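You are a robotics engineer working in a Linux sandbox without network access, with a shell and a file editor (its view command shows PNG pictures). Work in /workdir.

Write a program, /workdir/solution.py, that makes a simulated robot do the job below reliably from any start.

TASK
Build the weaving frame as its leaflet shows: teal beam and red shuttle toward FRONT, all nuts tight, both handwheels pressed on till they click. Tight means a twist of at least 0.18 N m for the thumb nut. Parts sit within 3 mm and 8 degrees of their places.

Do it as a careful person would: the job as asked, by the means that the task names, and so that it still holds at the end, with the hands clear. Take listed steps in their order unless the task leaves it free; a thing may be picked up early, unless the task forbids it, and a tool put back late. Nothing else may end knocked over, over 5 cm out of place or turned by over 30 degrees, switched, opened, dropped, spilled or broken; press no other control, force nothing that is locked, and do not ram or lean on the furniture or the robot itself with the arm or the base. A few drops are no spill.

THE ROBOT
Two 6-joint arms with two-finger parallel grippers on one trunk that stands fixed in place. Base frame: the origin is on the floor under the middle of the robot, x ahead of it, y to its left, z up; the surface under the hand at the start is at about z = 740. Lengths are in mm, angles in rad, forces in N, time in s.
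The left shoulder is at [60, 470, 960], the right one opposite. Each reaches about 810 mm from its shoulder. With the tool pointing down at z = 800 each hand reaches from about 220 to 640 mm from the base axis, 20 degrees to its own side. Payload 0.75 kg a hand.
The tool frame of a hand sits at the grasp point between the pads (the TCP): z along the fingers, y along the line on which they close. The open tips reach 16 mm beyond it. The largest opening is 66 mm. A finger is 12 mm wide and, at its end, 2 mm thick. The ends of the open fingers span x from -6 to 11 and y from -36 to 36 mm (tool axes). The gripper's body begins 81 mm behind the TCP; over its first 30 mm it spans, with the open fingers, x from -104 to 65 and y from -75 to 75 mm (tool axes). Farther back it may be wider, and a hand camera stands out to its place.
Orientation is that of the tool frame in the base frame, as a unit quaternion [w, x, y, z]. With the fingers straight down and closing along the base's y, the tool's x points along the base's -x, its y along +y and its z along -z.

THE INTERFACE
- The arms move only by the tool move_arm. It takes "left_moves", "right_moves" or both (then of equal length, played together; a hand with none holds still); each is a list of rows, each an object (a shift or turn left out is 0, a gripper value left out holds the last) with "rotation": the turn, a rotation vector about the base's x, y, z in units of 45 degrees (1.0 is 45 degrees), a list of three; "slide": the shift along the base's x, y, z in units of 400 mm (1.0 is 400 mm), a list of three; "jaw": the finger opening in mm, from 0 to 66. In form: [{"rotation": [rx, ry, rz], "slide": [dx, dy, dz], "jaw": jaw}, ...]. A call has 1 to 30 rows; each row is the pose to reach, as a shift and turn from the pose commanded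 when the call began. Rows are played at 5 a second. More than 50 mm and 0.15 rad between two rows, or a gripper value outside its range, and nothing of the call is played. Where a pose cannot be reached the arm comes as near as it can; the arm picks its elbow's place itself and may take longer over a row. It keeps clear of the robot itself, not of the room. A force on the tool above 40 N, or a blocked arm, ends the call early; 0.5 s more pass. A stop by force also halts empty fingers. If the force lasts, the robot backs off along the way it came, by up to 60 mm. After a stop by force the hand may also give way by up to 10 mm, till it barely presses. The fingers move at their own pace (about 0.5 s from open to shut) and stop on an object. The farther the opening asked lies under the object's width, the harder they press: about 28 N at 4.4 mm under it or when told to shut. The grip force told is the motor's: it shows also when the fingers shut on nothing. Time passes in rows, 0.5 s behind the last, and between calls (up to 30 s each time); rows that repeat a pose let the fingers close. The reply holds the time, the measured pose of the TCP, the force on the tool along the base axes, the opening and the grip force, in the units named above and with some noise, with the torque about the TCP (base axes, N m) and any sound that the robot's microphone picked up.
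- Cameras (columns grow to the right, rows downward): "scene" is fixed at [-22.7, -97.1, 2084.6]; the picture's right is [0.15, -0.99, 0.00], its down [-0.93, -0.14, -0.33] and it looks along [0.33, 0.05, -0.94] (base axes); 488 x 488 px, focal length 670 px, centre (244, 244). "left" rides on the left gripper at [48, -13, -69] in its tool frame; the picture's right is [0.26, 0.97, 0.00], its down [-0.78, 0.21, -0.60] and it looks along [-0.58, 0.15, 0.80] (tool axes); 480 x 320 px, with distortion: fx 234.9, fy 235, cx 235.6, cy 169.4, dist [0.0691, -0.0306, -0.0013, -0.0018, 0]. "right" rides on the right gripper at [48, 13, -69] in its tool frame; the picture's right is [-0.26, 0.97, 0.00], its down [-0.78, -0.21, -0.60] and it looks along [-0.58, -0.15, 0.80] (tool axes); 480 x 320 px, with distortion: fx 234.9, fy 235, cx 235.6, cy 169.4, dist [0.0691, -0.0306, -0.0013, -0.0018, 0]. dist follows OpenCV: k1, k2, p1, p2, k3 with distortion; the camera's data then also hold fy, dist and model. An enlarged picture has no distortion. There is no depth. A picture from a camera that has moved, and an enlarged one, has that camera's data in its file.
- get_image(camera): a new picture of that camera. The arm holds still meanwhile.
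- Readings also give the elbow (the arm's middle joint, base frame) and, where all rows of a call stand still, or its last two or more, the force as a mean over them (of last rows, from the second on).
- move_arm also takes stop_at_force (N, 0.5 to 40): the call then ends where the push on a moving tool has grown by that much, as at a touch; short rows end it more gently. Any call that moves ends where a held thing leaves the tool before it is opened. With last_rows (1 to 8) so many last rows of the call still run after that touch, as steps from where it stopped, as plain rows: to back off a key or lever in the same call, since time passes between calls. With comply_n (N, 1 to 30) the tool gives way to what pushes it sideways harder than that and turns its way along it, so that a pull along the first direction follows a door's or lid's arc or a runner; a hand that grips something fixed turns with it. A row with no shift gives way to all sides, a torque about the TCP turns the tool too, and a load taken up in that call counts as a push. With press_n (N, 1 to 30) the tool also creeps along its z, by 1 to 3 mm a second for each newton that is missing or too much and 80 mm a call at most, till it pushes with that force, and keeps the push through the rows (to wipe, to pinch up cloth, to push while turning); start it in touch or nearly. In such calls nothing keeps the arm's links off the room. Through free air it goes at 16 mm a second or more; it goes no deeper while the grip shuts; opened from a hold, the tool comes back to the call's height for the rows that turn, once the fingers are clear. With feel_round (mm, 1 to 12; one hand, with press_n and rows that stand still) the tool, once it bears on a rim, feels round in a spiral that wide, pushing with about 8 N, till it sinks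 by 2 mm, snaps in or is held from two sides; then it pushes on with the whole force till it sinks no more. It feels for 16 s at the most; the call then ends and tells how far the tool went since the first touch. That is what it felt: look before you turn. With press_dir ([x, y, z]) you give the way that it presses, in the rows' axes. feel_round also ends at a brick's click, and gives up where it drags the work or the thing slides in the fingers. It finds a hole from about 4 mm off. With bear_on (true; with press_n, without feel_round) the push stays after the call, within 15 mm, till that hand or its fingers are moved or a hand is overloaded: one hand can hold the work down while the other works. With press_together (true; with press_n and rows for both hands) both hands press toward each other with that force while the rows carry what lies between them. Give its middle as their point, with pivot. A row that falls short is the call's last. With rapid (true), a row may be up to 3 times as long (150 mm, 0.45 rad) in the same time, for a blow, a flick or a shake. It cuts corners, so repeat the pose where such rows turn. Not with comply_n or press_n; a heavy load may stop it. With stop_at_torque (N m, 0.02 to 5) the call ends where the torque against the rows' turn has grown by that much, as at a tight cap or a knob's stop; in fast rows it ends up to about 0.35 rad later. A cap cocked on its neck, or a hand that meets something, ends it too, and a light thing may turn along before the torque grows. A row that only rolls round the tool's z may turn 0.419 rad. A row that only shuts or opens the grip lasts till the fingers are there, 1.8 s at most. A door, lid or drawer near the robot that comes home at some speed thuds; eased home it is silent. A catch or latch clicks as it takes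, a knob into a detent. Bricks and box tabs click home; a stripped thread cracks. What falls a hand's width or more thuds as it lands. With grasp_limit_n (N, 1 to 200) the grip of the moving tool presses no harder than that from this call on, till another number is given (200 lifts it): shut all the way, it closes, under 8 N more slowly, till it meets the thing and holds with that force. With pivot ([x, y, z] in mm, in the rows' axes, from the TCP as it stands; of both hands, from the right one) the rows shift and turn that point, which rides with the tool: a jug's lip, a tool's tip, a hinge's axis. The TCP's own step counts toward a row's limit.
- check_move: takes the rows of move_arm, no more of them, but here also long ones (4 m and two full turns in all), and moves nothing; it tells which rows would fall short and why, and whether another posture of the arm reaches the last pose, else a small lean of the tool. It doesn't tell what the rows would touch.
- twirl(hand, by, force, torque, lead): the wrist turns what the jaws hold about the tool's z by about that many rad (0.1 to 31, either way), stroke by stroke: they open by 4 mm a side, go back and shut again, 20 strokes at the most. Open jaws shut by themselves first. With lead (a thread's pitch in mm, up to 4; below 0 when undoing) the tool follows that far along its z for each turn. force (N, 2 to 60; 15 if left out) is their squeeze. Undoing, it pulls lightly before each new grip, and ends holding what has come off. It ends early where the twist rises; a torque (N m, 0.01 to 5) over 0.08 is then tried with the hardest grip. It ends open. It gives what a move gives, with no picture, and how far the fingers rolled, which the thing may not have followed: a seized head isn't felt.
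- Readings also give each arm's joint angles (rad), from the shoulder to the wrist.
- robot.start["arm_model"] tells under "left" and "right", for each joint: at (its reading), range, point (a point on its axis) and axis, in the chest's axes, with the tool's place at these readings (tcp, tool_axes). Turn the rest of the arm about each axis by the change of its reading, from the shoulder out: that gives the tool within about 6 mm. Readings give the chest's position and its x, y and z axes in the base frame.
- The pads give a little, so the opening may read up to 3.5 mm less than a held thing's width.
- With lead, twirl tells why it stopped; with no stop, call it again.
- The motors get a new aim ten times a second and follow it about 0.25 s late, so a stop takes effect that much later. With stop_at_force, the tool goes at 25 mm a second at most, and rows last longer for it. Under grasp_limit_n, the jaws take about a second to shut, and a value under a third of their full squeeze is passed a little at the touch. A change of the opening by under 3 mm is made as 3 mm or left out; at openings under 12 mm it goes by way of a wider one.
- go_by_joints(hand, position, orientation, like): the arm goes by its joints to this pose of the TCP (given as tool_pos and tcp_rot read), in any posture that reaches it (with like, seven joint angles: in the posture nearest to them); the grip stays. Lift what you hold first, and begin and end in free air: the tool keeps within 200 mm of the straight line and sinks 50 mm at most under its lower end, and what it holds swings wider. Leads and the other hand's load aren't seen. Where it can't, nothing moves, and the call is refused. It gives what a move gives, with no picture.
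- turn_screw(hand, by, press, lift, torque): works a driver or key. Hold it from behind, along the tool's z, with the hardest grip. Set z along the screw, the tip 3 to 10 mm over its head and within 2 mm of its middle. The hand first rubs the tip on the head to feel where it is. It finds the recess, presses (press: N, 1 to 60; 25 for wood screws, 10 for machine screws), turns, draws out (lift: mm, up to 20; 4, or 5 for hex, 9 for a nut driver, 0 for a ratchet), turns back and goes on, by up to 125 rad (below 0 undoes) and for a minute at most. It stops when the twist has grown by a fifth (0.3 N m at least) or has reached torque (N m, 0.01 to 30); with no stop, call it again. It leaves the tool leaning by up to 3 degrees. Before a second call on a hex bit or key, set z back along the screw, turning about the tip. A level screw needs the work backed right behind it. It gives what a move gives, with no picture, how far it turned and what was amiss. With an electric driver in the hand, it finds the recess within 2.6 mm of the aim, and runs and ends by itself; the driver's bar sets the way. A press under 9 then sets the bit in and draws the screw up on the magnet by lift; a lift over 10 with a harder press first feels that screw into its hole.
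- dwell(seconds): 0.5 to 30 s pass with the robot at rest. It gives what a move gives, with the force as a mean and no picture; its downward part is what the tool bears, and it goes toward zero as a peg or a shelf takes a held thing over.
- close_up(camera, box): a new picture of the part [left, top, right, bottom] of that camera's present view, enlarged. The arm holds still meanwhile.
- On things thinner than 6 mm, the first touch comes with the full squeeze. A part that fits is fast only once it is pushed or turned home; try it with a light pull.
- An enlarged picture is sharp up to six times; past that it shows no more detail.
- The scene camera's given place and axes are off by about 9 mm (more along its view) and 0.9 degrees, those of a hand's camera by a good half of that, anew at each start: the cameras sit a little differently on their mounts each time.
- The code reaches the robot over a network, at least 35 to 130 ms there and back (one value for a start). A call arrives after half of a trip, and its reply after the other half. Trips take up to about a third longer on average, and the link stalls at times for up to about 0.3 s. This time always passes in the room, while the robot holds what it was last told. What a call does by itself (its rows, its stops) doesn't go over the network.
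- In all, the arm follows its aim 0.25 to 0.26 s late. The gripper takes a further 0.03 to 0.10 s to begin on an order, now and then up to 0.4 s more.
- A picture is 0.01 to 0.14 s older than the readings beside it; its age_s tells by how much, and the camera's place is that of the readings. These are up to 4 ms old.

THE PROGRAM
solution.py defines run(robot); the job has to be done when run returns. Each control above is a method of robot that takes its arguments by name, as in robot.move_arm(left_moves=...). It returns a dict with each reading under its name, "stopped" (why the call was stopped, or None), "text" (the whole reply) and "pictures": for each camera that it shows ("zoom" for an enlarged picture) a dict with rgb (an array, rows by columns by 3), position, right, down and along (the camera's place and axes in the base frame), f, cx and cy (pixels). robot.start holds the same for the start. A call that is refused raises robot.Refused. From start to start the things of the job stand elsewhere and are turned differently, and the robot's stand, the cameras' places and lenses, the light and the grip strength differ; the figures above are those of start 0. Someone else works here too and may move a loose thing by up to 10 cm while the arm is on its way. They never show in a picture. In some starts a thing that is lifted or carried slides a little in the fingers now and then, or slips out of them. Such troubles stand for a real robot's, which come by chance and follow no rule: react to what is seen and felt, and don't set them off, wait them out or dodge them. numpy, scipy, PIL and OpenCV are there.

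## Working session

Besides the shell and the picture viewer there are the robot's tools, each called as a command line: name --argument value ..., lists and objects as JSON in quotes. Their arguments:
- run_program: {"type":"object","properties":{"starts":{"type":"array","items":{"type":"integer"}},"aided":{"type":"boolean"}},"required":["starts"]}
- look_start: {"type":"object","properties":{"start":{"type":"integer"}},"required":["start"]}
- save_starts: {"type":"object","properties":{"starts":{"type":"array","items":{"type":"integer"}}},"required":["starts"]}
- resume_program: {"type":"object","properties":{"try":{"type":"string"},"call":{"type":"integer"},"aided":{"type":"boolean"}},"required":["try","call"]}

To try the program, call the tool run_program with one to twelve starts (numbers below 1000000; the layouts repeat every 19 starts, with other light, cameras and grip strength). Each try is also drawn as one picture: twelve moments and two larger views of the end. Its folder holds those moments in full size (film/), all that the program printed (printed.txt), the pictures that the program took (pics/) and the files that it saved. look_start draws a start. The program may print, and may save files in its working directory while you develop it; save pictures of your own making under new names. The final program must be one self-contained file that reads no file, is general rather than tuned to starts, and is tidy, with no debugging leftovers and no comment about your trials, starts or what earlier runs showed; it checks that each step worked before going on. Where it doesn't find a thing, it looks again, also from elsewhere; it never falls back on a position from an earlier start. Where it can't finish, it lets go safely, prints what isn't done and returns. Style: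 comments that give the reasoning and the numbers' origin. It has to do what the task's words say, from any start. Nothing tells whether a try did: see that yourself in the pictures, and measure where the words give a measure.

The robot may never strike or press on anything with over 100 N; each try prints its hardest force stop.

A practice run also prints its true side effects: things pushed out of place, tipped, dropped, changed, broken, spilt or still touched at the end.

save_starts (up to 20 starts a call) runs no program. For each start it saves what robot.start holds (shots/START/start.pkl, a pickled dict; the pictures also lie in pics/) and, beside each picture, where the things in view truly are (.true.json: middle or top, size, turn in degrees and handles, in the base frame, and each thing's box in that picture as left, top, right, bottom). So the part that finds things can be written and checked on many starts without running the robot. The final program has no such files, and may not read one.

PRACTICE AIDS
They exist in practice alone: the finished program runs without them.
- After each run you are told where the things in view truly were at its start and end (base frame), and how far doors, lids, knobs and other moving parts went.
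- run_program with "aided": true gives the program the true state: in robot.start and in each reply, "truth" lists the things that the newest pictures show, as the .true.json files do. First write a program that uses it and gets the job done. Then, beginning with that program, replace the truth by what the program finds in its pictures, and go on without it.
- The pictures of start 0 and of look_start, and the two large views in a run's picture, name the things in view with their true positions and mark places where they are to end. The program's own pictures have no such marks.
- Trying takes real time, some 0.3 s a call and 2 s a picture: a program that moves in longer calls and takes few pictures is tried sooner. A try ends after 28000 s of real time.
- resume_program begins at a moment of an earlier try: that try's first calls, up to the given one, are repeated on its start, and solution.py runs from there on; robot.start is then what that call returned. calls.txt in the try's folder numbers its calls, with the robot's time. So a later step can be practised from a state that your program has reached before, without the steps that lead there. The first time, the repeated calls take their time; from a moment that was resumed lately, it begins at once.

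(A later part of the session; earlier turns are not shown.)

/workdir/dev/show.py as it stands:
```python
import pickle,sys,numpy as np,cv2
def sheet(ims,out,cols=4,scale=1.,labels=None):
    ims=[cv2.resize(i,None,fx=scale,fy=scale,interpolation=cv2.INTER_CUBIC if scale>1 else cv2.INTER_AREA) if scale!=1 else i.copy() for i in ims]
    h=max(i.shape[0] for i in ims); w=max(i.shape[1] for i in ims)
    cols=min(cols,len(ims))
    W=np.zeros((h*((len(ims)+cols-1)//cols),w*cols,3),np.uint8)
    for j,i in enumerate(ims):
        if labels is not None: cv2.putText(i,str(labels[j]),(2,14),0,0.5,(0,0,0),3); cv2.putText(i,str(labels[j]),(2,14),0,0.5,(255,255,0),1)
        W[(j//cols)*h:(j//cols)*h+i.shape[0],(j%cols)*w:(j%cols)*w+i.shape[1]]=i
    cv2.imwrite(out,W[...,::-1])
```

```bash
cd /workdir && cat src/d_edges.py
```

```text
# ======================================================================================
# Measuring in pictures: the edges that the shapes predict are looked for across
# themselves, and poses are shifted until both agree. Poses are in the mat's frame.
# ======================================================================================

UNKNOWN = -1
LOG_FLOOR = 12.0  # keeps the grain of dark pixels out of their logarithm


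def chroma(rgb):
    """Two colour coordinates that shading leaves nearly unchanged."""
    v = np.log(rgb + LOG_FLOOR)
    return v @ np.array([[1, -1.5], [0, 3], [-1, -1.5]], v.dtype)


CHROMAS = chroma(PALETTE)
# How far a material's chroma may stray; the last entry is for an unknown background.
TONE_SPREAD = np.array([{"hole": 0.5, "mirror": 0.5, "brass": 0.25, "red": 0.35, "teal": 0.3,
                         "label": 0.25}.get(m, 0.16) for m in MATERIALS] + [9.0])
BRIGHTNESS = np.log(PALETTE.mean(1) + LOG_FLOOR)
TELLTALES = [MATERIALS.index("hole"), MATERIALS.index("label")]


def bluish(rgb):
    """The mat is the only blue thing about."""
    v = cv2.GaussianBlur(rgb, (0, 0), 0.8) + 4
    return (v[..., 2] > 1.12 * v[..., 0]) & (v[..., 2] > 1.04 * v[..., 1]) & (v[..., 2] > 30)


class View:
    """An undistorted picture, the camera's pose, and what rode with the robot then."""

    def __init__(self, picture, T, tint=None):
        raw = picture["rgb"].astype(np.float32)
        self.f, self.T = picture["f"], T
        self.centre = np.array([picture["cx"], picture["cy"]]) - 0.5
        self.size = np.array(raw.shape[1::-1])
        self.blue = bluish(raw)
        self.tint = np.ones(3) if tint is None else tint
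        if self.blue.mean() > 0.04:
            gain = PALETTE[0] / np.median(raw[self.blue], 0)
            self.tint = gain / gain.mean()
        self.rgb = raw * self.tint.astype(np.float32)
        self.riders = []  # the hands and their loads at that moment, as (thing, pose)

    def project(self, points):
        c = (points - self.T[:3, 3]) @ self.T[:3, :3]
        return c[..., :2] / np.maximum(c[..., 2:], 1.0) * self.f + self.centre

    def depth(self, points):
        return (points - self.T[:3, 3]) @ self.T[:3, 2]

    def rays(self, pixels):
        """Rays whose length counts depth along the camera's axis."""
        return np.c_[(pixels - self.centre) / self.f, np.ones(len(pixels))] @ self.T[:3, :3].T

    def holds(self, pixels, margin):
        return ((pixels >= margin) & (pixels <= self.size - 1 - margin)).all(-1)

    def colours(self, pixels, image=None):
        grid = pixels.reshape(len(pixels), -1, 2).astype(np.float32)
        image = self.rgb if image is None else image
        values = cv2.remap(image, grid, None, cv2.INTER_LINEAR, None, cv2.BORDER_REPLICATE)
        return values.reshape(pixels.shape[:-1] + image.shape[2:])

    def stage(self, things):
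        """All that this picture may show, as (thing, pose) pairs."""
        taken = [thing for thing, _ in self.riders]
        return self.riders + [(t, t.T) for t in things if t.holder is None and t not in taken]


def cast(stage, origin, rays):
    """What each ray meets first: depth, place in the stage, material and surface normal."""
    depth = np.full(len(rays), 1e5)
    which, material = np.full((2, len(rays)), UNKNOWN)
    normal = np.zeros((len(rays), 3))
    ways = unit(rays)

    def meets(towards, radius, subset):
        far = np.linalg.norm(towards)
        return far <= radius or ways[subset] @ towards > np.sqrt(far ** 2 - radius ** 2)

    everyone = np.arange(len(rays))
    for k, (thing, T) in enumerate(stage):
        shape = thing.shape
        near = everyone[meets(carry(T, shape.middle) - origin, shape.radius, everyone)].ravel()
        if not len(near):
            continue
        start = (origin - T[:3, 3]) @ T[:3, :3]
        for solid, centre, radius in zip(shape.solids, carry(T, shape.centres), shape.radii):
            chosen = near[meets(centre - origin, radius, near)].ravel()
            if not len(chosen):
                continue
            slope = rays[chosen] @ (T[:3, :3] @ solid.normals.T)
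            slope[slope == 0] = 1e-12
            cross = (solid.offsets - solid.normals @ start) / slope
            entries = np.where(slope < 0, cross, -1e9)
            entry = entries.max(1)
            leave = np.where(slope > 0, cross, 1e9).min(1)
            hit = (entry > 1) & (entry < leave) & (entry < depth[chosen])
            rows = chosen[hit]
            depth[rows], which[rows], material[rows] = entry[hit], k, solid.material
            normal[rows] = solid.normals[entries[hit].argmax(1)] @ T[:3, :3].T
    return depth, which, material, normal


def outline(view, shape, T, spacing):
    """Points on the creases and silhouettes that face the camera, with the direction
    across each in the picture, and the edge that each lies on."""
    sight = (view.T[:3, 3] - T[:3, 3]) @ T[:3, :3] - shape.ends.mean(1)
    facing = (np.einsum("eki,ei->ek", shape.sides, sight) > 0).sum(1)
    edges = np.flatnonzero((facing == 1) | ((facing == 2) & ~shape.round))
    ends = carry(T, shape.ends[edges])
    ahead = view.depth(ends).min(1) > 5
    edges, ends = edges[ahead], ends[ahead]
    along = np.diff(view.project(ends), axis=1)[:, 0]
    # Marks are spread evenly over all edges in a row, so that short facets get their share.
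    bounds = np.r_[0, np.cumsum(np.minimum(np.linalg.norm(along, axis=1), 600))]
    marks = np.arange(spacing / 2, bounds[-1], spacing)
    k = np.searchsorted(bounds, marks) - 1
    share = ((marks - bounds[k]) / (bounds[k + 1] - bounds[k]))[:, None]
    points = ends[k, 0] * (1 - share) + ends[k, 1] * share
    return points, unit(along[k])[:, ::-1] * (1, -1), edges[k]


class Marks:
    """Points on lines of known shape, each with the places across its line where the
    picture shows such a line (found, in px) and how much they look like it (likeness)."""

    STEP = 0.5  # px between the samples of a profile

    def _peaks(self, signal, span):
        """Keeps the signal's maxima that lie within the span, to a fraction of a step."""
        places = (np.arange(signal.shape[1]) - signal.shape[1] // 2) * self.STEP
        before, after = np.roll(signal, 1, 1), np.roll(signal, -1, 1)
        peak = (signal >= before) & (signal > after) & (np.abs(places) < span[:, None])
        peak[:, [0, -1]] = False
        bend = np.minimum(before - 2 * signal + after, -1e-6)
        self.found = places + np.clip((before - after) / bend / 2, -0.5, 0.5) * self.STEP
        self.likeness = self.likeness * peak

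    def pull(self):
        """Pixels that each point moves across its edge per mm of shift in the room."""
        view = self.view
        lean = ((view.project(self.points) - view.centre) * self.across).sum(1) / view.f
        return (np.c_[self.across, -lean] * self.scale[:, None]) @ view.T[:3, :3].T

    def jacobian(self, pivot):
        pull = self.pull()
        return np.c_[pull, np.cross(self.points - pivot, pull)]

    def nearest(self, predicted, blur):
        """For each point the best edge near its predicted offset: offset and weight."""
        weight = self.likeness / (1 + ((self.found - predicted[:, None]) / blur) ** 2) ** 2
        best = weight.argmax(1)[:, None]
        return (np.take_along_axis(v, best, 1)[:, 0] for v in (self.found, weight))


class Edges(Marks):
    """The visible edge points of one thing in one view, and how well each place across
    them looks like the expected edge."""

    def __init__(self, view, stage, thing, reach, spacing=4.0):
        own = [t for t, _ in stage].index(thing)
        self.view, self.T = view, stage[own][1]
        points, across, edge = outline(view, thing.shape, self.T, spacing)
        pixels = view.project(points)
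        inside = view.holds(pixels, 4)
        points, across, pixels, edge = (v[inside] for v in (points, across, pixels, edge))
        depth, n = view.depth(points), len(points)
        # One ray tells whether the edge is hidden, and one to either side what it divides.
        rays = view.rays(np.r_[pixels - 1.5 * across, pixels + 1.5 * across, pixels])
        met, which, material, normal = cast(stage, view.T[:3, 3], rays)
        spots, normal = (rays * met[:, None]).reshape(3, n, 3), normal.reshape(3, n, 3)[:2]
        hidden = met[2 * n:] < depth - 0.6
        met, which, material = (v.reshape(3, n)[:2] for v in (met, which, material))
        crowded = ((which != own) & (met < depth - 3 - 8 * depth / view.f)).any(0)
        bent = (normal[0] * normal[1]).sum(1) < 0.7
        stepped = np.abs(((spots[1] - spots[0]) * normal).sum(2)).min(0) > 1.5
        keep = (~hidden & ~crowded & (which == own).any(0)
                & ((material[0] != material[1]) | bent | stepped))
        self.points, self.across, self.edge = points[keep], across[keep], edge[keep]
        self.material, self.up = material[:, keep], normal[:, keep, 2]
        self.count = len(self.points)
        if self.count:
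            self.scale = view.f / depth[keep]  # px per mm
            self._profile(pixels[keep], reach)

    def _profile(self, pixels, reach):
        """reach: how far to look, in mm."""
        span = np.clip(reach * self.scale, 2.5, 24)
        half = int(span.max() / self.STEP) + 1
        line = np.arange(-half - 4, half + 5) * self.STEP
        middle = pixels[:, None] + self.across[:, None] * line[None, :, None]
        along = (self.across[:, ::-1] * (1, -1))[:, None]
        rgb = sum(self.view.colours(middle + along * s) for s in (-1, 0, 1)) / 3
        slope = np.linalg.norm(rgb[:, 6:-2] - rgb[:, 2:-6], axis=2)
        level = (rgb[:, 6:-2] + rgb[:, 2:-6]).mean(2) / 2
        strength = slope / (level + 30)
        tone = chroma(rgb)
        change = np.linalg.norm(np.diff(CHROMAS[self.material], axis=0)[0], axis=1)
        misfit = 0
        for side, found in ((0, tone[:, :-8]), (1, tone[:, 8:])):
            material = self.material[side]
            off = np.linalg.norm(found - CHROMAS[material][:, None], axis=2)
            misfit = misfit + (off / (TONE_SPREAD[material] + 0.15 * change)[:, None]) ** 2
        # Light falls from above, so an upward face is brighter than an upright one.
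        bright = BRIGHTNESS[self.material] + 0.5 * np.clip(self.up, 0, 1)
        rise = np.where((self.material == UNKNOWN).any(0), 0, bright[1] - bright[0])
        found_rise = np.log((rgb[:, 8:].mean(2) + LOG_FLOOR) / (rgb[:, :-8].mean(2) + LOG_FLOOR))
        wrong_way = np.maximum(-found_rise * np.sign(rise)[:, None], 0)
        misfit = misfit + (wrong_way * np.abs(rise)[:, None] / 0.06) ** 2
        self.likeness = strength ** 2 / (strength ** 2 + 0.15 ** 2) / (1 + misfit / 4) ** 2
        self._peaks(slope, span)
        # Edges between like surfaces often fail to show, and count less.
        self.expect = np.clip(change / 0.6 + np.abs(rise), 0.15, 1.0)
        self.expect[(self.material == MATERIALS.index("mirror")).any(0)] *= 0.6


def settle(rows, prior_step, prior_doubt, reach, step=None):
    """The step that brings marks onto what the pictures show, and its covariance.
    rows: (marks, jacobian) pairs. Far edges are let go as the estimate firms up."""
    prior = np.linalg.inv(prior_doubt)
    step = np.zeros(len(prior)) if step is None else step
    for share in (0.5, 0.35, 0.25, 0.15, 0.1):
        information, push = prior.copy(), prior @ prior_step
        for marks, slopes in rows:
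            blur = np.maximum(share * reach * marks.scale, 0.6)
            found, weight = marks.nearest(slopes @ step, blur[:, None])
            # Neighbouring points share their errors, so each counts as 0.7 px and 0.3 mm.
            weight = weight * marks.expect / (0.7 ** 2 + (0.3 * marks.scale) ** 2)
            information += (slopes.T * weight) @ slopes
            push += slopes.T @ (weight * found)
        step = np.linalg.solve(information, push)
    return step, np.linalg.inv(information)


def agreement(rows, step):
    """About the share of the expected edges that the pictures show; less where only few
    are expected. Holes and the label, which tell a part's ends apart, count extra."""
    seen, expected = np.zeros(2), np.zeros(2)
    for marks, slopes in rows:
        _, weight = marks.nearest(slopes @ step, np.maximum(0.6 * marks.scale, 1.3)[:, None])
        counts = marks.expect * np.array([np.ones(marks.count),
                                          np.isin(marks.material, TELLTALES).any(0)])
        seen += counts @ np.minimum(weight / 0.4, 1)
        expected += counts.sum(1)
    return seen[0] / (expected[0] + 5) + 0.3 * (seen[1] - expected[1] / 2) / (expected[1] + 3)


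def sweep(rows, steps, blur):
    """Tries all these steps and returns the one that lays most marks on likely edges."""
    score = np.zeros(len(steps))
    for marks, slopes in rows:
        some = np.arange(0, marks.count, 1 + marks.count // 150)
        width = max(blur * np.median(marks.scale) / marks.STEP, 1.5)
        spread = cv2.dilate(marks.likeness[some].astype(np.float32), np.ones((1, int(width) | 1)))
        spread = np.pad(cv2.GaussianBlur(spread, (4 * int(width) + 1, 1), width / 2), ((0, 0), (1, 1)))
        places = np.rint(slopes[some] @ steps.T / marks.STEP).astype(int) + spread.shape[1] // 2
        hits = np.take_along_axis(spread, np.clip(places, 0, spread.shape[1] - 1), 1)
        score += marks.expect[some] @ hits * marks.count / len(some)
    return steps[score.argmax()]


def fit(group, views, things, spread, reaches, poses=None, search=None):
    """Shifts and turns a group of things, as one, onto their edges in the views.

    spread: the covariance of the first thing's pose beforehand. search: steps to try out
    first. Returns the new poses, their covariance and the agreement."""
    poses = [thing.world for thing in group] if poses is None else poses
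    start = poses[0]
    others = [[(t, T) for t, T in view.stage(things) if t not in group] for view in views]
    for round_, reach in enumerate(reaches):
        rows = []
        for view, rest in zip(views, others):
            stage = rest + list(zip(group, poses))
            for thing in group:
                edges = Edges(view, stage, thing, reach, 3.0 if reach < 3 else 5.0)
                if edges.count:
                    rows.append((edges, edges.jacobian(poses[0][:3, 3])))
        step = None
        if search is not None and round_ == 0:
            step, reach = sweep(rows, search, 1.5), 3.0
        step, doubt = settle(rows, gap(poses[0], start), spread, reach, step)
        motion = nudge(poses[0], step) @ inverse(poses[0])
        poses = [motion @ T for T in poses]
    return poses, doubt, agreement(rows, step)
```

```bash
cd /workdir && cat src/g_search.py dev/x.py dev/devlog.py dev/v.py dev/core.py
```

```text
# ======================================================================================
# Searching the pictures for a part: its colour tells where to try, its edges decide.
# ======================================================================================

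UPRIGHT, ON_SIDE, ON_OTHER_SIDE, UPSIDE_DOWN = (spin(EX, a * np.pi / 2) for a in (0, 1, -1, 2))
FLAT_DOWN = [UPRIGHT, spin(EY, np.pi / 2), spin(EY, -np.pi / 2)]
# For each kind: how many there are, the colour to look for, and the ways it can lie.
KINDS = {
    "base": (1, "board", [UPRIGHT]),
    "side": (2, "wood", [UPRIGHT, ON_SIDE]),
    "teal beam": (1, "teal", [UPRIGHT]),
    "cream beam": (1, "cream", [UPRIGHT]),
    "heddle": (1, "wood", FLAT_DOWN[:2]),
    "shuttle": (1, "red", FLAT_DOWN[:2]),
    "shed stick": (1, "walnut", FLAT_DOWN[:2]),
    "wheel": (2, "black", [UPRIGHT, ON_SIDE, ON_OTHER_SIDE]),
    "nut": (4, "brass", [UPRIGHT, UPSIDE_DOWN, ON_SIDE]),
    "cap": (4, "walnut", [UPRIGHT, ON_SIDE, ON_OTHER_SIDE, UPSIDE_DOWN]),
}
# The places that the mat's rack and cradles have for parts; they are tried first.
HOLDERS = {"shuttle": [(-75, -245, 16.7)], "shed stick": [(-28, -245, 16.6)],
           "teal beam": [(27, -245, 22)], "cream beam": [(93, -245, 22)],
           "heddle": [(148, -245, 11.6)], "wheel": [(-134, -150, 23.4), (-134, -220, 23.4)]}
HALF_TURN = spin(EZ, np.pi)
MAT_TOP = Shape([box(both(MAT_HALF[0] - 6), both(MAT_HALF[1] - 6), (-1, 0), "mat")])


def doubt_of(across, up, tilt, yaw):
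    """A pose's covariance from its spreads in mm and degrees."""
    return np.diag(np.array([across, across, up, tilt * DEG, tilt * DEG, yaw * DEG]) ** 2)


def covered(view, stage):
    """The pixels that these things take up, and a little more."""
    mask = np.zeros(view.rgb.shape[:2], np.uint8)
    for thing, T in stage:
        for solid in thing.shape.solids[thing.name in ("mat", "table"):]:
            corners = carry(T, solid.corners)
            if view.depth(corners).min() < 20:
                corners = carry(T, np.linspace(*solid.ends.swapaxes(0, 1), 30).reshape(-1, 3))
            corners = corners[view.depth(corners) >= 20]
            if len(corners):
                pixels = np.rint(view.project(corners)).astype(np.int32)
                cv2.fillConvexPoly(mask, cv2.convexHull(pixels), 1)
    return cv2.dilate(mask, np.ones((3, 3))) > 0


def looks_like(view, material):
    """For each pixel, from 0 to 1, whether it has that material's colour."""
    k = MATERIALS.index(material)
    rgb = cv2.GaussianBlur(view.rgb, (0, 0), 0.8)
    tone, table = chroma(rgb), CHROMAS[MATERIALS.index("table")]
    off = np.linalg.norm(tone - CHROMAS[k], axis=2) / TONE_SPREAD[k]
    if material == "walnut":  # the table is as dark where it is shaded, but yellower
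        off += 6 * ((tone - CHROMAS[k]) @ unit(table - CHROMAS[k]) / 0.27 - 0.15).clip(0)
    # Brightness counts against the mat's: shade takes much away, a gleam adds little.
    light = np.log(rgb.mean(2) + LOG_FLOOR) - BRIGHTNESS[k]
    if view.blue.mean() > 0.02:
        light -= np.log(np.median(rgb[view.blue].mean(1)) + LOG_FLOOR) - BRIGHTNESS[0]
    off = np.hypot(off, np.maximum(light - 0.25, -0.7 - light).clip(0) / 0.12)
    return (1 / (1 + (off / 2) ** 4) * ~view.blue).astype(np.float32)


def lay(name, T, heights):
    """The part at that place, tipped and lowered till it lies as low as it can."""
    shape = SHAPES[name]
    T, middle = T @ pose(shape.middle), shape.middle
    tips = np.arange(-27, 28, 3) * DEG if name == "cap" else [0]
    trials = np.array([nudge(T, np.r_[0, 0, 0, a, b, 0]) @ pose(-middle)
                       for a, b in itertools.product(tips, repeat=2)])
    points = SKINS[name] @ trials[:, :3, :3].swapaxes(1, 2) + trials[:, None, :3, 3]
    lifts = (heights.under(points, 0.0) - points[..., 2]).max(1)
    tipped = np.linalg.norm(gap(trials, T)[:, 3:], axis=1)
    best = np.argmin(lifts + 4 * tipped)
    return shift(z=lifts[best]) @ trials[best]


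def likely_places(name, views, things, heights, count):
    """Poses at which the part would account for colour not accounted for."""
    _, material, rests = KINDS[name]
    shape, cell = SHAPES[name], 3.0
    # The yellow cloth, off the mat's left end, would pass for brass.
    low, high = (-220.0, -400.0), (220.0, 400.0 if name == "nut" else 460.0)
    votes = []
    for view in views:
        taken = covered(view, view.stage(things))
        # Over the mat, anything that is not blue is worth a try.
        over_mat = covered(view, [(Thing("mat's top", MAT_TOP), pose())]) & ~view.blue
        vote = np.maximum(2 * looks_like(view, material) - 1, 1.4 * over_mat - 1)
        votes.append(np.dstack([vote * ~taken, ~taken]))
    coloured = np.concatenate([s.corners for s in shape.solids
                               if s.material == MATERIALS.index(material)])
    places = []
    for rest, ground in itertools.product(rests, (4, TABLE_Z + 2) if name == "cap" else (2,)):
        corners = carry(rest, coloured - shape.middle)
        level = (corners[:, 2].max() + corners[:, 2].min()) / 2 - carry(
            rest, shape.corners - shape.middle)[:, 2].min()
        total = 0
        for view, vote in zip(views, votes):
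            laid, seen = from_above(view, level + ground, low, high, cell, vote.astype(np.float32))
            total = total + laid * seen[..., None]
        evidence = (total[..., 0] / (total[..., 1] + 0.7)).astype(np.float32)
        size = int(np.abs(corners).max() * 1.5 / cell) + 5
        scores, yaws = [], np.arange(0, 180, np.clip(400 / shape.radius, 4, 15)) * DEG
        for yaw in yaws:
            inside = np.zeros((2 * size + 1,) * 2, np.uint8)
            cells = carry(spin(EZ, yaw), corners)[:, 1::-1] / cell + size
            cv2.fillConvexPoly(inside, cv2.convexHull(np.rint(cells).astype(np.int32)), 1)
            around = cv2.dilate(inside, np.ones((9, 9))) - cv2.dilate(inside, np.ones((3, 3)))
            kernel = inside / inside.sum() - 0.5 * around / around.sum()
            scores.append(cv2.filter2D(evidence, -1, kernel.astype(np.float32)))
        best, yaw_at = np.max(scores, 0), yaws[np.argmax(scores, 0)]
        for _ in range(count):
            i, j = np.unravel_index(best.argmax(), best.shape)
            if best[i, j] < 0.3:
                break
            for half in (pose(), HALF_TURN):
                T = flat(*(low + cell * np.array([i, j])), 0, yaw_at[i, j]) @ half @ rest
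                places.append(lay(name, T @ pose(-shape.middle), heights))
            cv2.circle(best, (int(j), int(i)), int(min(shape.radius, 35) / cell), -9, -1)
    return places


def best_views(thing, T, views, things, count):
    """The views that show most of a thing at that pose, the nearer the better."""
    points = carry(T, SKINS[thing.name][::1 + len(SKINS[thing.name]) // 60])
    worth = np.zeros(len(views))
    for k, view in enumerate(views):
        depth = view.depth(points)
        inside = view.holds(view.project(points), 3) & (depth > 20)
        if inside.any():
            stage = [(t, P) for t, P in view.stage(things) if t is not thing]
            met = cast(stage, view.T[:3, 3], view.rays(view.project(points[inside])))[0]
            worth[k] = (met > depth[inside] - 3).sum() / len(points) / np.median(depth[inside])
    return [views[k] for k in np.argsort(-worth)[:count] if worth[k] > 0.25 * worth.max()]


def try_at(thing, T, views, things, rough=1.0):
    """Fits a part from a rough pose. Returns how well its edges show, and the pose."""
    views = best_views(thing, T, views, things, 4)
    if not views:
        return 0.0, T
    loose = thing.name == "cap"
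    spread = doubt_of(5 * rough, 4 if loose else 1.5, 12 if loose else 1.5, 8 * rough)
    turns = np.linspace(-1, 1, 7) * rough * 8 / thing.shape.radius
    middle = carry(T, thing.shape.middle) - T[:3, 3]
    search = np.array([np.r_[(x, y, 0) - np.cross(EZ * yaw, middle), 0, 0, yaw] for x, y, yaw in
                       itertools.product(*[np.linspace(-8, 8, 9) * rough] * 2, turns)])
    (T,), _, merit = fit([thing], views, things, spread, (10 * rough, 4.0, 2.5, 1.5), [T], search)
    return merit, T


ENOUGH = 0.5  # the agreement from which a part counts as seen; wrong poses reach about 0.4


def search(missing, views, things, stand):
    """Gives poses to as many of these parts, all of one kind, as the views show."""
    name, found = missing[0].name, []
    probe = Thing(name, SHAPES[name])
    for rough in (0, 1, 2):
        known = [t for t in things if t not in missing] + found
        if rough:
            heights = Heights(stand, [(t.shape, t.T) for t in known if t.holder is None])
            places = likely_places(name, views, known, heights, len(missing) - len(found) + rough)
        else:
            places = [pose(p) for p in HOLDERS.get(name, ())]
        tries = [try_at(probe, T, views, known, max(rough, 1)) for T in places]
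        # A second go, from where the first ended, catches parts that were only half met.
        tries += [try_at(probe, T, views, known) for merit, T in tries if 0.3 < merit < 0.75]
        for merit, probe.T in sorted(tries, key=lambda pair: -pair[0]):
            free = all(np.linalg.norm(probe.middle - t.middle) > 15 for t in known + found
                       if t.name not in ("mat", "table", "base"))
            if merit > ENOUGH and free and len(found) < len(missing):
                found.append(missing[len(found)])
                found[-1].T = probe.T
                found[-1].merit = merit  #DEV
        if len(found) == len(missing):
            break
    return found
PINCH=np.array([3.4,0,13.])
S6=[1,1,1,1e3,1e3,1e3]
def tool_at(point,rot):
    T=pose(rotation=rot[:3,:3]); T[:3,3]=point-T[:3,:3]@PINCH; return T
def refit(b,group,view,spread,reaches=(6.,3.,1.5)):
    old=group[0].world
    poses,doubt,merit=fit(group,[view],b.things,spread,reaches)
    log('  refit',group[0].name,gap(old,poses[0])*S6,merit,np.sqrt(np.diag(doubt))*S6)
    for t,T in zip(group,poses): t.T=T if t.holder is None else inverse(t.holder.tool)@T
    return merit
def pick(b,arm,part,G,width,opening,up=60):
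    b.rest(arm.other)
    b.travel(arm,arm.model.joints(part.T@G@shift(z=-40)),opening)
    v=b.look(arm); refit(b,[part],v,doubt_of(3,1,1,3))
    T=part.T@G
    arm.home_in(T@shift(z=-25),2.0); arm.line(T@shift(z=-6),pace=10); arm.home_in(T,1.0)
    before=arm.tool
    arm.grip(0); log('grip',arm.opening,_LOG['last'][arm.name+'_finger_force'],gap(before,arm.tool)*S6,arm.force)
    part.T,part.holder,arm.load=inverse(arm.tool)@part.T,arm,part
    arm.line(shift(z=up)@arm.tool,pace=12); log('lifted',arm.opening,arm.force)
    v=b.look(arm); refit(b,[part],v,doubt_of(3,3,4,2))
def release(b,arm,opening,up=45):
    part=arm.load; arm.grip(opening); part.T,part.holder,arm.load=part.world,None,None
    arm.line(arm.tool@shift(z=-up),pace=12)
def insert(b,arm,seat,top,point,steps):
    part=arm.load
    def goal(up): return b.base.T@shift(z=up)@seat@inverse(part.T)
    b.travel(arm,arm.model.joints(goal(top+22)))
    arm.home_in(goal(top+14),3)
    v=b.look(arm); refit(b,[part],v,doubt_of(1,1,1,1),(3.,1.5)); refit(b,[b.base]+[p for p in b.parts if p.seat is not None],v,doubt_of(1,.3,.1,.5),(3.,1.5))
    for up in steps: arm.steer(goal(top+up),carry(part.T,point))
    log(' end',gap(arm.tool,goal(top+steps[-1]))*S6,arm.force)
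    return goal
import pickle as _pk, time as _tm, os as _os
np.set_printoptions(suppress=True,linewidth=200)
_LOGF=open('log.txt','w'); _T0=_tm.time(); _LOG=dict(n=0,calls=0,clock=0.,last=None)
def log(*a,view=None):
    if view is not None:
        _LOG['n']+=1; view.number=_LOG['n']; a=(f'#{view.number}',)+a
        _os.makedirs('views',exist_ok=True)
        b=_LOG.get('bench')
        _pk.dump(dict(rgb=cv2.imencode('.png',np.clip(np.rint(view.rgb/view.tint),0,255).astype(np.uint8))[1],tint=view.tint,f=view.f,centre=view.centre,T=view.T,
          things=[(t.name,t.T) for t in b.things if t.holder is None] if b else [],
          riders=[(t.name,T,2*t.shape.solids[1].corners[0,1] if t.name=='fingers' else None) for t,T in view.riders]),open(f'views/{view.number:03d}.pkl','wb'))
    print(f'[{_LOG["calls"]} {_LOG["clock"]:.0f}s {_tm.time()-_T0:.0f}]',*[round(float(x),2) if isinstance(x,(float,np.floating)) else np.round(x,2) if isinstance(x,np.ndarray) else x for x in a],flush=True,file=_LOGF)
class _Counted:
    def __init__(s,r): s.r=r; s.start=r.start; s.Refused=r.Refused
    def __getattr__(s,k):
        def f(**kw):
            rep=getattr(s.r,k)(**kw); _LOG['calls']+=1; _LOG['clock']=rep.get('clock',_LOG['clock']); _LOG['last']=rep
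            if rep.get('stopped') or 'ound' in rep['text'] or k=='twirl': log('   >>',k,repr(rep.get('stopped')),[l for l in rep['text'].splitlines() if not l.startswith(('left_','right_','chest','clock'))])
            return rep
        return f
def checkpoint(b):
    _os.makedirs('state',exist_ok=True)
    d=dict(calls=_LOG['calls'],parts=[{k:(v.name if k=='holder' and v else v) for k,v in p.__dict__.items() if k!='shape'} for p in b.parts],
      arms=[dict(model=a.model.__dict__,aim=a.aim,bias=a.bias,tint=a.tint,q=a.q) for a in b.arms],
      extra={k:v for k,v in b.__dict__.items() if isinstance(v,(np.ndarray,int,float))})
    _pk.dump(d,open(f'state/{_LOG["calls"]}.pkl','wb')); log('CHECKPOINT',_LOG['calls'])
def restore(cls,robot,path):
    d=_pk.load(open(path,'rb')); robot.start['pictures']={'scene':None}
    g=globals(); old=g['find_mat']; g['find_mat']=lambda *a:pose((480,0,749)); b=cls(robot); g['find_mat']=old
    for a,s in zip(b.arms,d['arms']):
        a.model.__dict__.update(s['model']); a.aim,a.bias,a.tint,a.q=s['aim'],s['bias'],s['tint'],s['q']
        if a.aim.shape!=(6,): a.assume(0)
    for p,s in zip(b.parts,d['parts']):
        p.__dict__.update(s)
        if p.holder: p.holder=[a for a in b.arms if a.name==p.holder][0]; p.holder.load=p
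    b.__dict__.update(d['extra']); _LOG['calls']=d['calls']; _LOG['bench']=b
    return b
# usage: v.py run n n n ... [s=scale] [raw] : overlays of what the program believed when it took these views
from core import *
run=glob.glob('/workdir/runs/'+sys.argv[1]+'*')[0]; ns=[int(a) for a in sys.argv[2:] if a.isdigit()]
sc=([float(a[2:]) for a in sys.argv if a.startswith('s=')]+[1.5 if len(ns)<=4 else 1])[0]
ims=[]
for n in ns:
    v=load_view(f'{run}/views/{n:03d}.pkl'); g=min(2,110/np.median(v.rgb)) if np.median(v.rgb)<110 else 1
    ims.append(cv2.resize(np.clip(v.rgb*g,0,255).astype(np.uint8),None,fx=sc,fy=sc,interpolation=cv2.INTER_CUBIC) if 'raw' in sys.argv else overlay(v,v.things,sc=sc,gain=g,only=list(KINDS)))
sheet(ims,'/workdir/pics/a.png',cols=max(1,int(1500/(480*sc))),labels=ns)
import sys,os,pickle,time,json,glob
sys.path.insert(0,'/workdir/dev')
for f in sorted(glob.glob('/workdir/src/*.py')): exec(compile(open(f).read(),f,'exec'))
np.set_printoptions(suppress=True,linewidth=200)
def log(*a,view=None): print(*[round(float(x),2) if isinstance(x,(float,np.floating)) else np.round(x,2) if isinstance(x,np.ndarray) else x for x in a])
from show import sheet
campose=camera_pose; VERBOSE=False
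def load_view(path):
    d=pickle.load(open(path,'rb')); d['rgb']=cv2.imdecode(d['rgb'],1) if d['rgb'].ndim<3 else d['rgb']; v=View(dict(rgb=d['rgb'],f=d['f'],cx=d['centre'][0]+.5,cy=d['centre'][1]+.5),d['T'],d['tint'])
    v.riders=[(Thing(n,fingers_shape(w) if n=='fingers' else BODY if n=='body' else SHAPES[n],T),T) for n,T,w in d['riders']]; v.things=[Thing(n,SHAPES[n],T) for n,T in d.get('things',[])]; return v
def overlay(view,things,sc=2,only=None,gain=1):
    im=cv2.resize(np.clip(view.rgb*gain,0,255).astype(np.uint8),None,fx=sc,fy=sc,interpolation=cv2.INTER_CUBIC)
    st=view.stage(things)
    for t,_ in st:
        if only and t.name not in only or t.name in('table','body'): continue
        e=Edges(view,st,t,1.5,spacing=4./sc)
        if not e.count: continue
        off,w=e.nearest(np.zeros(e.count),1.3)
        for (u,v),ww in zip(view.project(e.points),w):
            cv2.circle(im,(int(round(((u+.5)*sc-.5)*16)),int(round(((v+.5)*sc-.5)*16))),12,(0,255,0) if ww>.25 else (255,0,255),-1,cv2.LINE_AA,4)
    return im
```

View /workdir/start0/pics/000_scene.png

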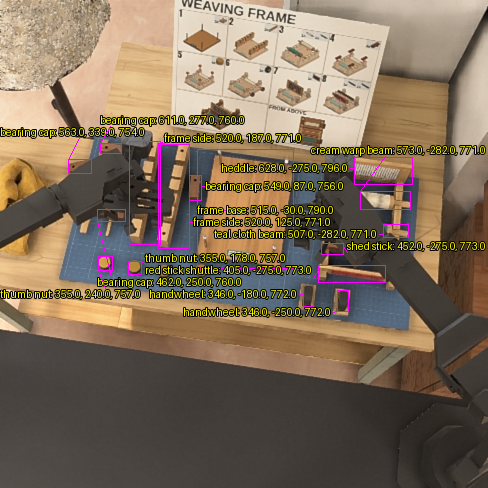

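```bash
cd /workdir && cat dev/e19.py dev/e18.py dev/e21.py; ls runs shots | head -80; grep found runs/021_start0/log.txt; grep found runs/021_start13/log.txt
```

```text
def run(robot):
    b=restore(Bench,_Counted(robot),'/workdir/runs/019_start8/state/154.pkl'); r=b.robot
    arm=b.arms[0]; nut=arm.load; nut.holder=arm.load=None; nut.T=b.base.T@shift(-95,70,77.5); arm.aim=arm.told
    arm.line(shift(z=50)@arm.tool)
    def zoom(p,half,name):
        v=b.look(arm); c=v.project(np.array(p,float)); h=half*v.f/v.depth(np.array(p,float))
        pic=arm.shoot([c[0]-1.5*h,c[1]-h,c[0]+1.5*h,c[1]+h]); z=View(pic,v.T@inverse(camera_pose(arm.shoot()))@camera_pose(pic),arm.tint); log(name,view=z)
    # low view from the robot's side
    for tgt,d,yaw,lean in (((-60,70,86),120,0,35),((-125,208,8),130,-20,38)):
        R=spin(EZ,yaw*DEG)@spin(EY,-lean*DEG)@DOWN
        spot=carry(arm.model.mount(),unit(np.array([0,-0.3,1]))*d)
        T=R.copy(); T[:3,3]=np.array(tgt)-R[:3,:3]@spot
        log(T,arm.reaches(T[None]),b.heights().room(T[None],arm.outline()))
        b.travel(arm,arm.model.joints(T),WIDEST); zoom(tgt,22,'nut')
def run(robot):
    b=restore(Bench,_Counted(robot),'/workdir/runs/017_start8/state/91.pkl'); r=b.robot
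    arm=b.arms[0]; side=b.parts[1]
    arm.play([shift(z=6)@arm.aim]); release(b,arm,36); side.seat=shift(0,70,16)
    cap=b.parts[-1]; nut=[p for p in b.parts if p.name=='nut'][3]
    pick(b,arm,cap,tool_at(np.array([14,0,5.5]),HALF_TURN@DOWN@HALF_TURN@HALF_TURN),20,40,up=50)
    seat=shift(-95,70,61)
    goal=insert(b,arm,seat,21,np.zeros(3),[8,5,3,2,1,0,-1,-3,-6])
    for up in (10,5,2,0,-1): arm.steer(goal(up),carry(cap.T,np.zeros(3)))
    v=b.look(arm); refit(b,[cap],v,doubt_of(1,1,1,1),(3.,1.5))
    release(b,arm,34); cap.seat=seat
    v=b.look(arm); refit(b,[cap],v,doubt_of(1,1,1,1),(3.,1.5))
    checkpoint(b)
    nut.T=flat(*nut.T[:3,3],0)
    pick(b,arm,nut,shift(z=18)@DOWN,26,46,up=50)
    log('nut in hand',nut.T)
    goal=insert(b,arm,shift(-95,70,73),9,np.zeros(3),[8,5,3,2,1,0,-1,-2,-3])
    v=b.look(arm); refit(b,[nut],v,doubt_of(1,1,1,1),(3.,1.5)); log(nut.world)
    checkpoint(b)
    rep=arm.note(r.twirl(hand='left',by=6.3,force=15,torque=0.25,lead=1.0)); log(rep['text'])
    v=b.look(arm); refit(b,[nut],v,doubt_of(2,3,1,1),(6.,3.,1.5)); log(nut.world)
    checkpoint(b)
def run(robot):
    b=restore(Bench,_Counted(robot),'/workdir/runs/021_start0/state/44.pkl'); r=b.robot
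    arm=b.arms[0]; b.rest(arm.other); rng=np.random.default_rng(2); R={}
    def micro(T,g,kick=0):
        free=[1,3,4,5]; at=pose(PINCH)
        tools=arm.bias@arm.model.tool(arm.q+1e-5*np.eye(6)[free])@at
        sl=gap(arm.tool@at,tools)[:,[0,1,2,5]]/1e-5; miss=gap(arm.tool@at,T@at)[[0,1,2,5]]
        miss[2]=min(miss[2],0)*.8; miss[[0,1,3]]*=g
        ch=np.zeros(6); ch[free]=np.linalg.solve(sl.T,miss)
        if kick: arm.play([joints_for(1,shift(z=kick)@links(1,arm.aim+ch)[3]),arm.aim+ch])
        else: arm.jog(ch)
    def trans(T,g):
        m=gap(arm.tool@pose(PINCH),T@pose(PINCH)); m[2]=min(m[2],0)*.8; m[:2]*=g
        d=gap(arm.told,links(1,arm.model.joints(pose(m[:3])@arm.tool))[3])[:3]
        arm.play([joints_for(1,pose(d)@links(1,arm.aim)[3])])
    def joint(T,g):
        m=gap(arm.tool,T); m[2]=min(m[2],0); arm.jog(g*(arm.model.joints(nudge(arm.tool,m))-arm.q))
    V=dict(micro=lambda T:micro(T,.7),kick=lambda T:micro(T,.8,2.),trans=lambda T:trans(T,.7),joint=lambda T:joint(T,.7),line=lambda T:arm.line(T))
    n=0
    while n<5:
        T=flat(rng.uniform(-170,100),rng.uniform(50,380),rng.uniform(115,125),rng.uniform(-2,2))@spin(EY,-rng.uniform(0,.6)*(n%2))@DOWN
        if arm.reaches(T[None])[0]<.1 or b.heights().room(T[None],arm.outline())[0]<12: continue
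        n+=1
        for k,f in V.items():
            b.travel(arm,arm.model.joints(shift(*rng.uniform(-25,25,2),40)@T)); arm.line(shift(z=22)@T); arm.line(shift(z=7)@T); E=[gap(arm.tool@pose(PINCH),shift(z=7)@T@pose(PINCH))]
            for up in (5,4,3,2,1,0,-1,-3):
                f(shift(z=up)@T); E.append(gap(arm.tool@pose(PINCH),shift(z=up)@T@pose(PINCH)))
            E=np.array(E); R.setdefault(k,[]).append(E); log('RES',k,np.linalg.norm(E[:,:2],axis=1).round(1),E[:,2].round(1),(E[:,5]*1e3).round(0))
    for k,E in R.items():
        E=np.array(E); log('SUM',k,np.sqrt((E[:,:,:2]**2).sum(2).mean(0)),np.sqrt((E[:,:,2]**2).mean(0)),np.sqrt((E[:,:,5]**2).mean(0))*1e3)
runs:
002_start0
003_start0
004_start0
005_start0
006_start0
007_start0
008_start0
009_start0
010_start0
010_start14
011_start23
011_start24
011_start25
011_start26
011_start27
011_start28
011_start29
011_start31
011_start34
011_start36
012_start8
013_start8
014_start8
015_start8
016_start8
017_start8
018_start8
019_start8
020_start8
021_start0
021_start13
021_start7
022_start0

shots:
0
1
10
11
12
13
14
15
16
17
18
2
3
4
5
6
7
8
9
[44 59s 59] found base 0.81 [35.1  0.2 41. ] [ 0. -0.  1.] 0
[44 59s 62] found side 0.89 [ 39.9 155.3  22.4] [0. 0. 1.] 179
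[44 59s 62] found side 0.89 [ 40.  217.   22.3] [0.   0.01 1.  ] -179
[44 59s 62] found teal beam 0.67 [  27.2 -251.    21.6] [0. 0. 1.] 0
[44 59s 62] found cream beam 0.88 [  92.9 -251.    22. ] [0.01 0.   1.  ] 0
[44 59s 62] found heddle 0.7 [ 148.  -244.6   46.7] [-0.01  0.    1.  ] 0
[44 59s 63] found shuttle 0.66 [ -74.7 -244.7   25. ] [-0.05  0.01  1.  ] 0
[44 59s 63] found shed stick 0.74 [ -28.5 -245.3   25.2] [-0.02  0.01  1.  ] -1
[44 59s 63] found wheel 0.75 [-133.9 -220.1   23.3] [0.   0.01 1.  ] 0
[44 59s 63] found wheel 0.65 [-134.  -149.9   22.9] [0. 0. 1.] 0
[44 59s 67] found nut 0.78 [-124.9  270.     8.4] [-0.  0.  1.] 1
[44 59s 67] found nut 0.75 [-125.   146.2    7.9] [-0.  0.  1.] 3
[44 59s 67] found nut 0.75 [-124.9  208.3    7.8] [0.   0.02 1.  ] 0
[44 59s 67] found nut 0.73 [-111.9   71.3    8.3] [ 0. -0.  1.] 178
[44 59s 79] found cap 0.97 [131.2 307.3  10.5] [-0.    0.02  1.  ] -90
[44 59s 79] found cap 0.92 [ 83.  369.9   4.2] [-0.04  0.4   0.92] -82
[44 59s 79] found cap 0.91 [-18.2 280.3  10.6] [-0.    0.01  1.  ] -84
[44 59s 79] found cap 0.86 [ 69.5 117.1   7.2] [0.16 0.01 0.99] -174
[44 57s 58] found base 0.79 [35.1  0.1 40.9] [ 0. -0.  1.] 0
[44 57s 60] found side 0.94 [ 17.9 142.2  22.3] [0. 0. 1.] -6
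[44 57s 60] found side 0.91 [ 39.8 217.1  22.4] [0.   0.01 1.  ] -179
[44 57s 60] found teal beam 0.73 [  27.3 -251.    21.5] [0. 0. 1.] 0
[44 57s 60] found cream beam 0.88 [  93.1 -251.    21.7] [ 0.01 -0.    1.  ] 0
[44 57s 61] found heddle 0.73 [ 148.2 -244.5   46.4] [-0.01  0.    1.  ] 0
[44 57s 61] found shuttle 0.64 [ -74.9 -244.6   24.4] [-0.01 -0.01  1.  ] 0
[44 57s 61] found shed stick 0.75 [ -27.9 -245.2   24.1] [-0.02 -0.    1.  ] 0
[44 57s 61] found wheel 0.67 [-134.1 -150.1   23.1] [-0.    0.01  1.  ] 0
[44 57s 61] found wheel 0.67 [-134.1 -220.1   23.7] [0.   0.02 1.  ] 0
[44 57s 65] found nut 0.79 [-110.8   77.3    8.1] [-0.01 -0.01  1.  ] -1
[44 57s 65] found nut 0.79 [-125.   269.9    8.7] [0. 0. 1.] -178
[44 57s 65] found nut 0.78 [-124.9  146.2    8. ] [-0.  0.  1.] 3
[44 57s 65] found nut 0.75 [-124.9  208.3    7.9] [0.   0.01 1.  ] 180
[44 57s 74] found cap 0.92 [-95.2 316.8   7. ] [ 0.11 -0.07  0.99] 149
[44 57s 74] found cap 0.9 [159.2 316.1   7.5] [ 0.38 -0.14  0.91] -151
[44 57s 74] found cap 0.76 [-14.2 293.4   9.8] [-0.01  0.11  0.99] 19
[44 57s 74] found cap 0.6 [-28.4 376.8  -1.3] [-0.16  0.01  0.99] -9
```

```bash
cd /workdir && ls shots/0 shots/0/pics; python3 - <<'E'
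import json,glob
d=json.load(open(glob.glob('/workdir/shots/0/pics/*scene.true.json')[0]))
for t in (d if isinstance(d,list) else d.get('things',d)): print(json.dumps(t)[:330])
E
cat runs/019_start8/printed.txt | tail -40 | cut -c1-400; ls runs/019_start8
```

```text
shots/0:
pics
start.pkl

shots/0/pics:
000_left.json
000_left.png
000_left.true.json
000_right.json
000_right.png
000_right.true.json
000_scene.json
000_scene.png
000_scene.true.json
{"name": "frame base", "centre": [515.0, -30.0, 790.0], "size": [172.0, 230.0, 82.0], "yaw": -90.0, "tilt": 0, "foot_top_z": [749.0, 831.0], "box": [197, 149, 293, 268]}
{"name": "frame side", "centre": [520.0, 125.0, 771.0], "size": [20.0, 220.0, 45.0], "yaw": -91.0, "tilt": 0, "foot_top_z": [749.0, 794.0], "box": [158, 144, 189, 248]}
{"name": "frame side", "centre": [520.0, 187.0, 771.0], "size": [20.0, 220.0, 45.0], "yaw": -89.0, "tilt": 0, "foot_top_z": [749.0, 794.0], "box": [129, 141, 160, 244]}
{"name": "teal cloth beam", "centre": [507.0, -282.0, 771.0], "size": [27.0, 27.0, 175.0], "yaw": 0.0, "tilt": 90, "foot_top_z": [757.0, 785.0], "box": [383, 224, 408, 237]}
{"name": "cream warp beam", "centre": [573.0, -282.0, 771.0], "size": [27.0, 27.0, 175.0], "yaw": 0.0, "tilt": 90, "foot_top_z": [757.0, 785.0], "box": [360, 191, 410, 209]}
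{"name": "bearing cap", "centre": [462.0, 250.0, 760.0], "size": [20.0, 56.0, 18.0], "yaw": 6.0, "tilt": 0, "foot_top_z": [751.0, 769.0], "box": [97, 209, 125, 221]}
{"name": "bearing cap", "centre": [563.0, 339.0, 754.0], "size": [20.0, 56.0, 18.0], "yaw": 9.0, "tilt": 23, "foot_top_z": [734.0, 773.0], "box": [68, 159, 91, 173]}
{"name": "bearing cap", "centre": [549.0, 87.0, 756.0], "size": [20.0, 56.0, 18.0], "yaw": -85.0, "tilt": 9, "foot_top_z": [743.0, 770.0], "box": [189, 175, 201, 200]}
{"name": "bearing cap", "centre": [611.0, 277.0, 760.0], "size": [20.0, 56.0, 18.0], "yaw": 0.0, "tilt": 0, "foot_top_z": [751.0, 769.0], "box": [100, 143, 121, 153]}
{"name": "heddle", "centre": [628.0, -275.0, 796.0], "size": [160.0, 8.0, 84.0], "yaw": -90.0, "tilt": 0, "foot_top_z": [754.0, 838.0], "box": [354, 157, 412, 184]}
{"name": "shed stick", "centre": [452.0, -275.0, 773.0], "size": [160.0, 6.0, 32.0], "yaw": -90.0, "tilt": 0, "foot_top_z": [757.0, 789.0], "box": [321, 243, 343, 254]}
{"name": "red stick shuttle", "centre": [405.0, -275.0, 773.0], "size": [160.0, 11.0, 32.0], "yaw": -90.0, "tilt": 0, "foot_top_z": [757.0, 789.0], "box": [318, 265, 385, 282]}
{"name": "handwheel", "centre": [346.0, -180.0, 772.0], "size": [39.0, 39.0, 16.0], "yaw": -161.0, "tilt": 90, "foot_top_z": [753.0, 792.0], "box": [303, 285, 313, 306]}
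{"name": "handwheel", "centre": [346.0, -250.0, 772.0], "size": [39.0, 39.0, 16.0], "yaw": -161.0, "tilt": 90, "foot_top_z": [753.0, 792.0], "box": [337, 290, 348, 311]}
{"name": "thumb nut", "centre": [355.0, 240.0, 757.0], "size": [26.0, 26.0, 17.0], "yaw": -90.0, "tilt": 0, "foot_top_z": [749.0, 766.0], "box": [98, 256, 112, 270]}
{"name": "thumb nut", "centre": [355.0, 178.0, 757.0], "size": [26.0, 26.0, 17.0], "yaw": -90.0, "tilt": 0, "foot_top_z": [749.0, 766.0], "box": [128, 261, 141, 274]}
calls.txt
film
film.png
log.txt
pics
printed.txt
solution.py
state
views
```

```bash
cd /workdir && ls runs/020_start8/views runs/020_start8/pics runs/019_start8/views; cat runs/020_start8/log.txt | tail; cat dev/e20.py | head -12; cat dev/e15.py; cat dev/t29.py
```

```text
runs/019_start8/views:
001.pkl
002.pkl
003.pkl
004.pkl
005.pkl
006.pkl
007.pkl
008.pkl
009.pkl
010.pkl

runs/020_start8/pics:
184_zoom.json
184_zoom.png
[157 219s 177]    travel left [ 1.23  0.38  1.82 -0.7   0.96  1.65] [ -4.82  -3.01  -0.35 -44.13 -38.66 -18.34]
[157 219s 177] travel clock: 219.3
left_tool_pos: [303.4, 98.7, 874.2]
left_tcp_rot: [0.279, 0.0, 0.96, 0.039]
left_ft_force: [2.0, -4.0, -0.9]
left_wrist_torque: [0.0, 0.02, 0.02]
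left_width: 66.0
left_finger_force: 0.0
left_joint angles: [1.23, 0.377, 0.0, 1.813, -0.703, 0.956, 1.649]
left_elbow: [114.9, 314.1, 1216.9] [-0.02  0.02 -0.05  0.07  0.05 -0.08]
def run(robot):
    b=Bench(_Counted(robot)); _LOG['bench']=b; D=[]
    old=Arm.note
    def note(self,reply):
        r=old(self,reply); D.append((self.side,self.aim.copy(),self.q.copy(),reply[self.name+'_ft_force'],reply[self.name+'_wrist_torque'],self.told,getattr(self,'lastaims',None))); return r
    Arm.note=note
    oldrows=Arm.rows
    def rows(self,aims,jaw=None): self.lastaims=np.array([self.aim]+list(aims)); return oldrows(self,aims,jaw)
    Arm.rows=rows
    D0=[(a.side,a.told,a.q,robot.start[a.name+'_ft_force'],robot.start[a.name+'_wrist_torque']) for a in b.arms]
    for a in b.arms: a.aim=pose(a.told[:3,3]+[0,0,3],DOWN[:3,:3])
    b.survey(); checkpoint(b)
def run(robot):
    b=restore(Bench,_Counted(robot),'/workdir/runs/012_start8/state/44.pkl'); r=b.robot
    arm=b.arms[0]; b.rest(arm.other)
    b.travel(arm,arm.model.joints(flat(-20,140,135,0)@DOWN)); ALL={}
    def rec(tag,rep):
        arm.read(rep); ALL.setdefault(tag,[]).append((np.zeros(6),rep['clock'],rep['left_tool_pos'],rep['left_tcp_rot'],arm.q.copy(),rep.get('left_mean force',rep['left_ft_force']),rep['left_wrist_torque']))
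    def mv(tag,d,rot=(0,0,0),n=1,**k): rec(tag,r.move_arm(left_moves=[dict(slide=list(np.array(d)/400),rotation=list(np.array(rot)/(np.pi/4)))]*n,**k))
    u=unit(np.array([300,-310,0.])); ax=np.cross(EZ,u)
    for k in range(40): mv('rad',u*.25)
    for k in range(40): mv('roll',[0,0,0],EZ*.001)
    for k in range(40): mv('pitch',[0,0,0],ax*.0007)
    for k in range(40): mv('down',-EZ*.4)
    for k in range(40): mv('radwig',u*.25,EZ*.03*(-1)**k)
    _pk.dump(list(ALL.values()),open('D.pkl','wb'))
from core import *
from scipy.optimize import least_squares
v=load_view('/workdir/runs/021_start0/views/018.pkl')
px=lambda a:(np.array(a,float)+.5)/1.5-.5
top=px([(233,297),(250,268),(300,252),(360,254),(420,273),(470,310),(489,350),(470,388),(410,405),(340,396),(275,365),(240,325)])
def f(p):
    P=on_level(v,top,p[2]); return np.linalg.norm(P[:,:2]-p[:2],axis=1)-p[3]
for z in (16,17,18):
    r=least_squares(lambda p:f(np.r_[p[:2],z,p[2]]),[-125,208,12]); print(z,r.x,r.fun.std())
    c=r.x[:2]
    for name,pts in (('bottom',[(272,140),(300,131),(335,120),(375,123),(415,123),(447,141),(478,158),(513,205)]),('chamfer',[(262,250),(310,233),(350,237),(392,239),(430,258),(462,273),(497,322)])):
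        out=[]
        for ray in v.rays(px(pts)):
            o=v.T[:3,3]; a=ray[:2]@ray[:2]; b=2*ray[:2]@(o[:2]-c); cc=((o[:2]-c)**2).sum()-12.75**2; d=b*b-4*a*cc
            out.append((o+ray*(-b-np.sqrt(max(d,0)))/2/a)[2])
        print('  ',name,np.round(out,1))ls: cannot access 'runs/020_start8/views': No such file or directory
```

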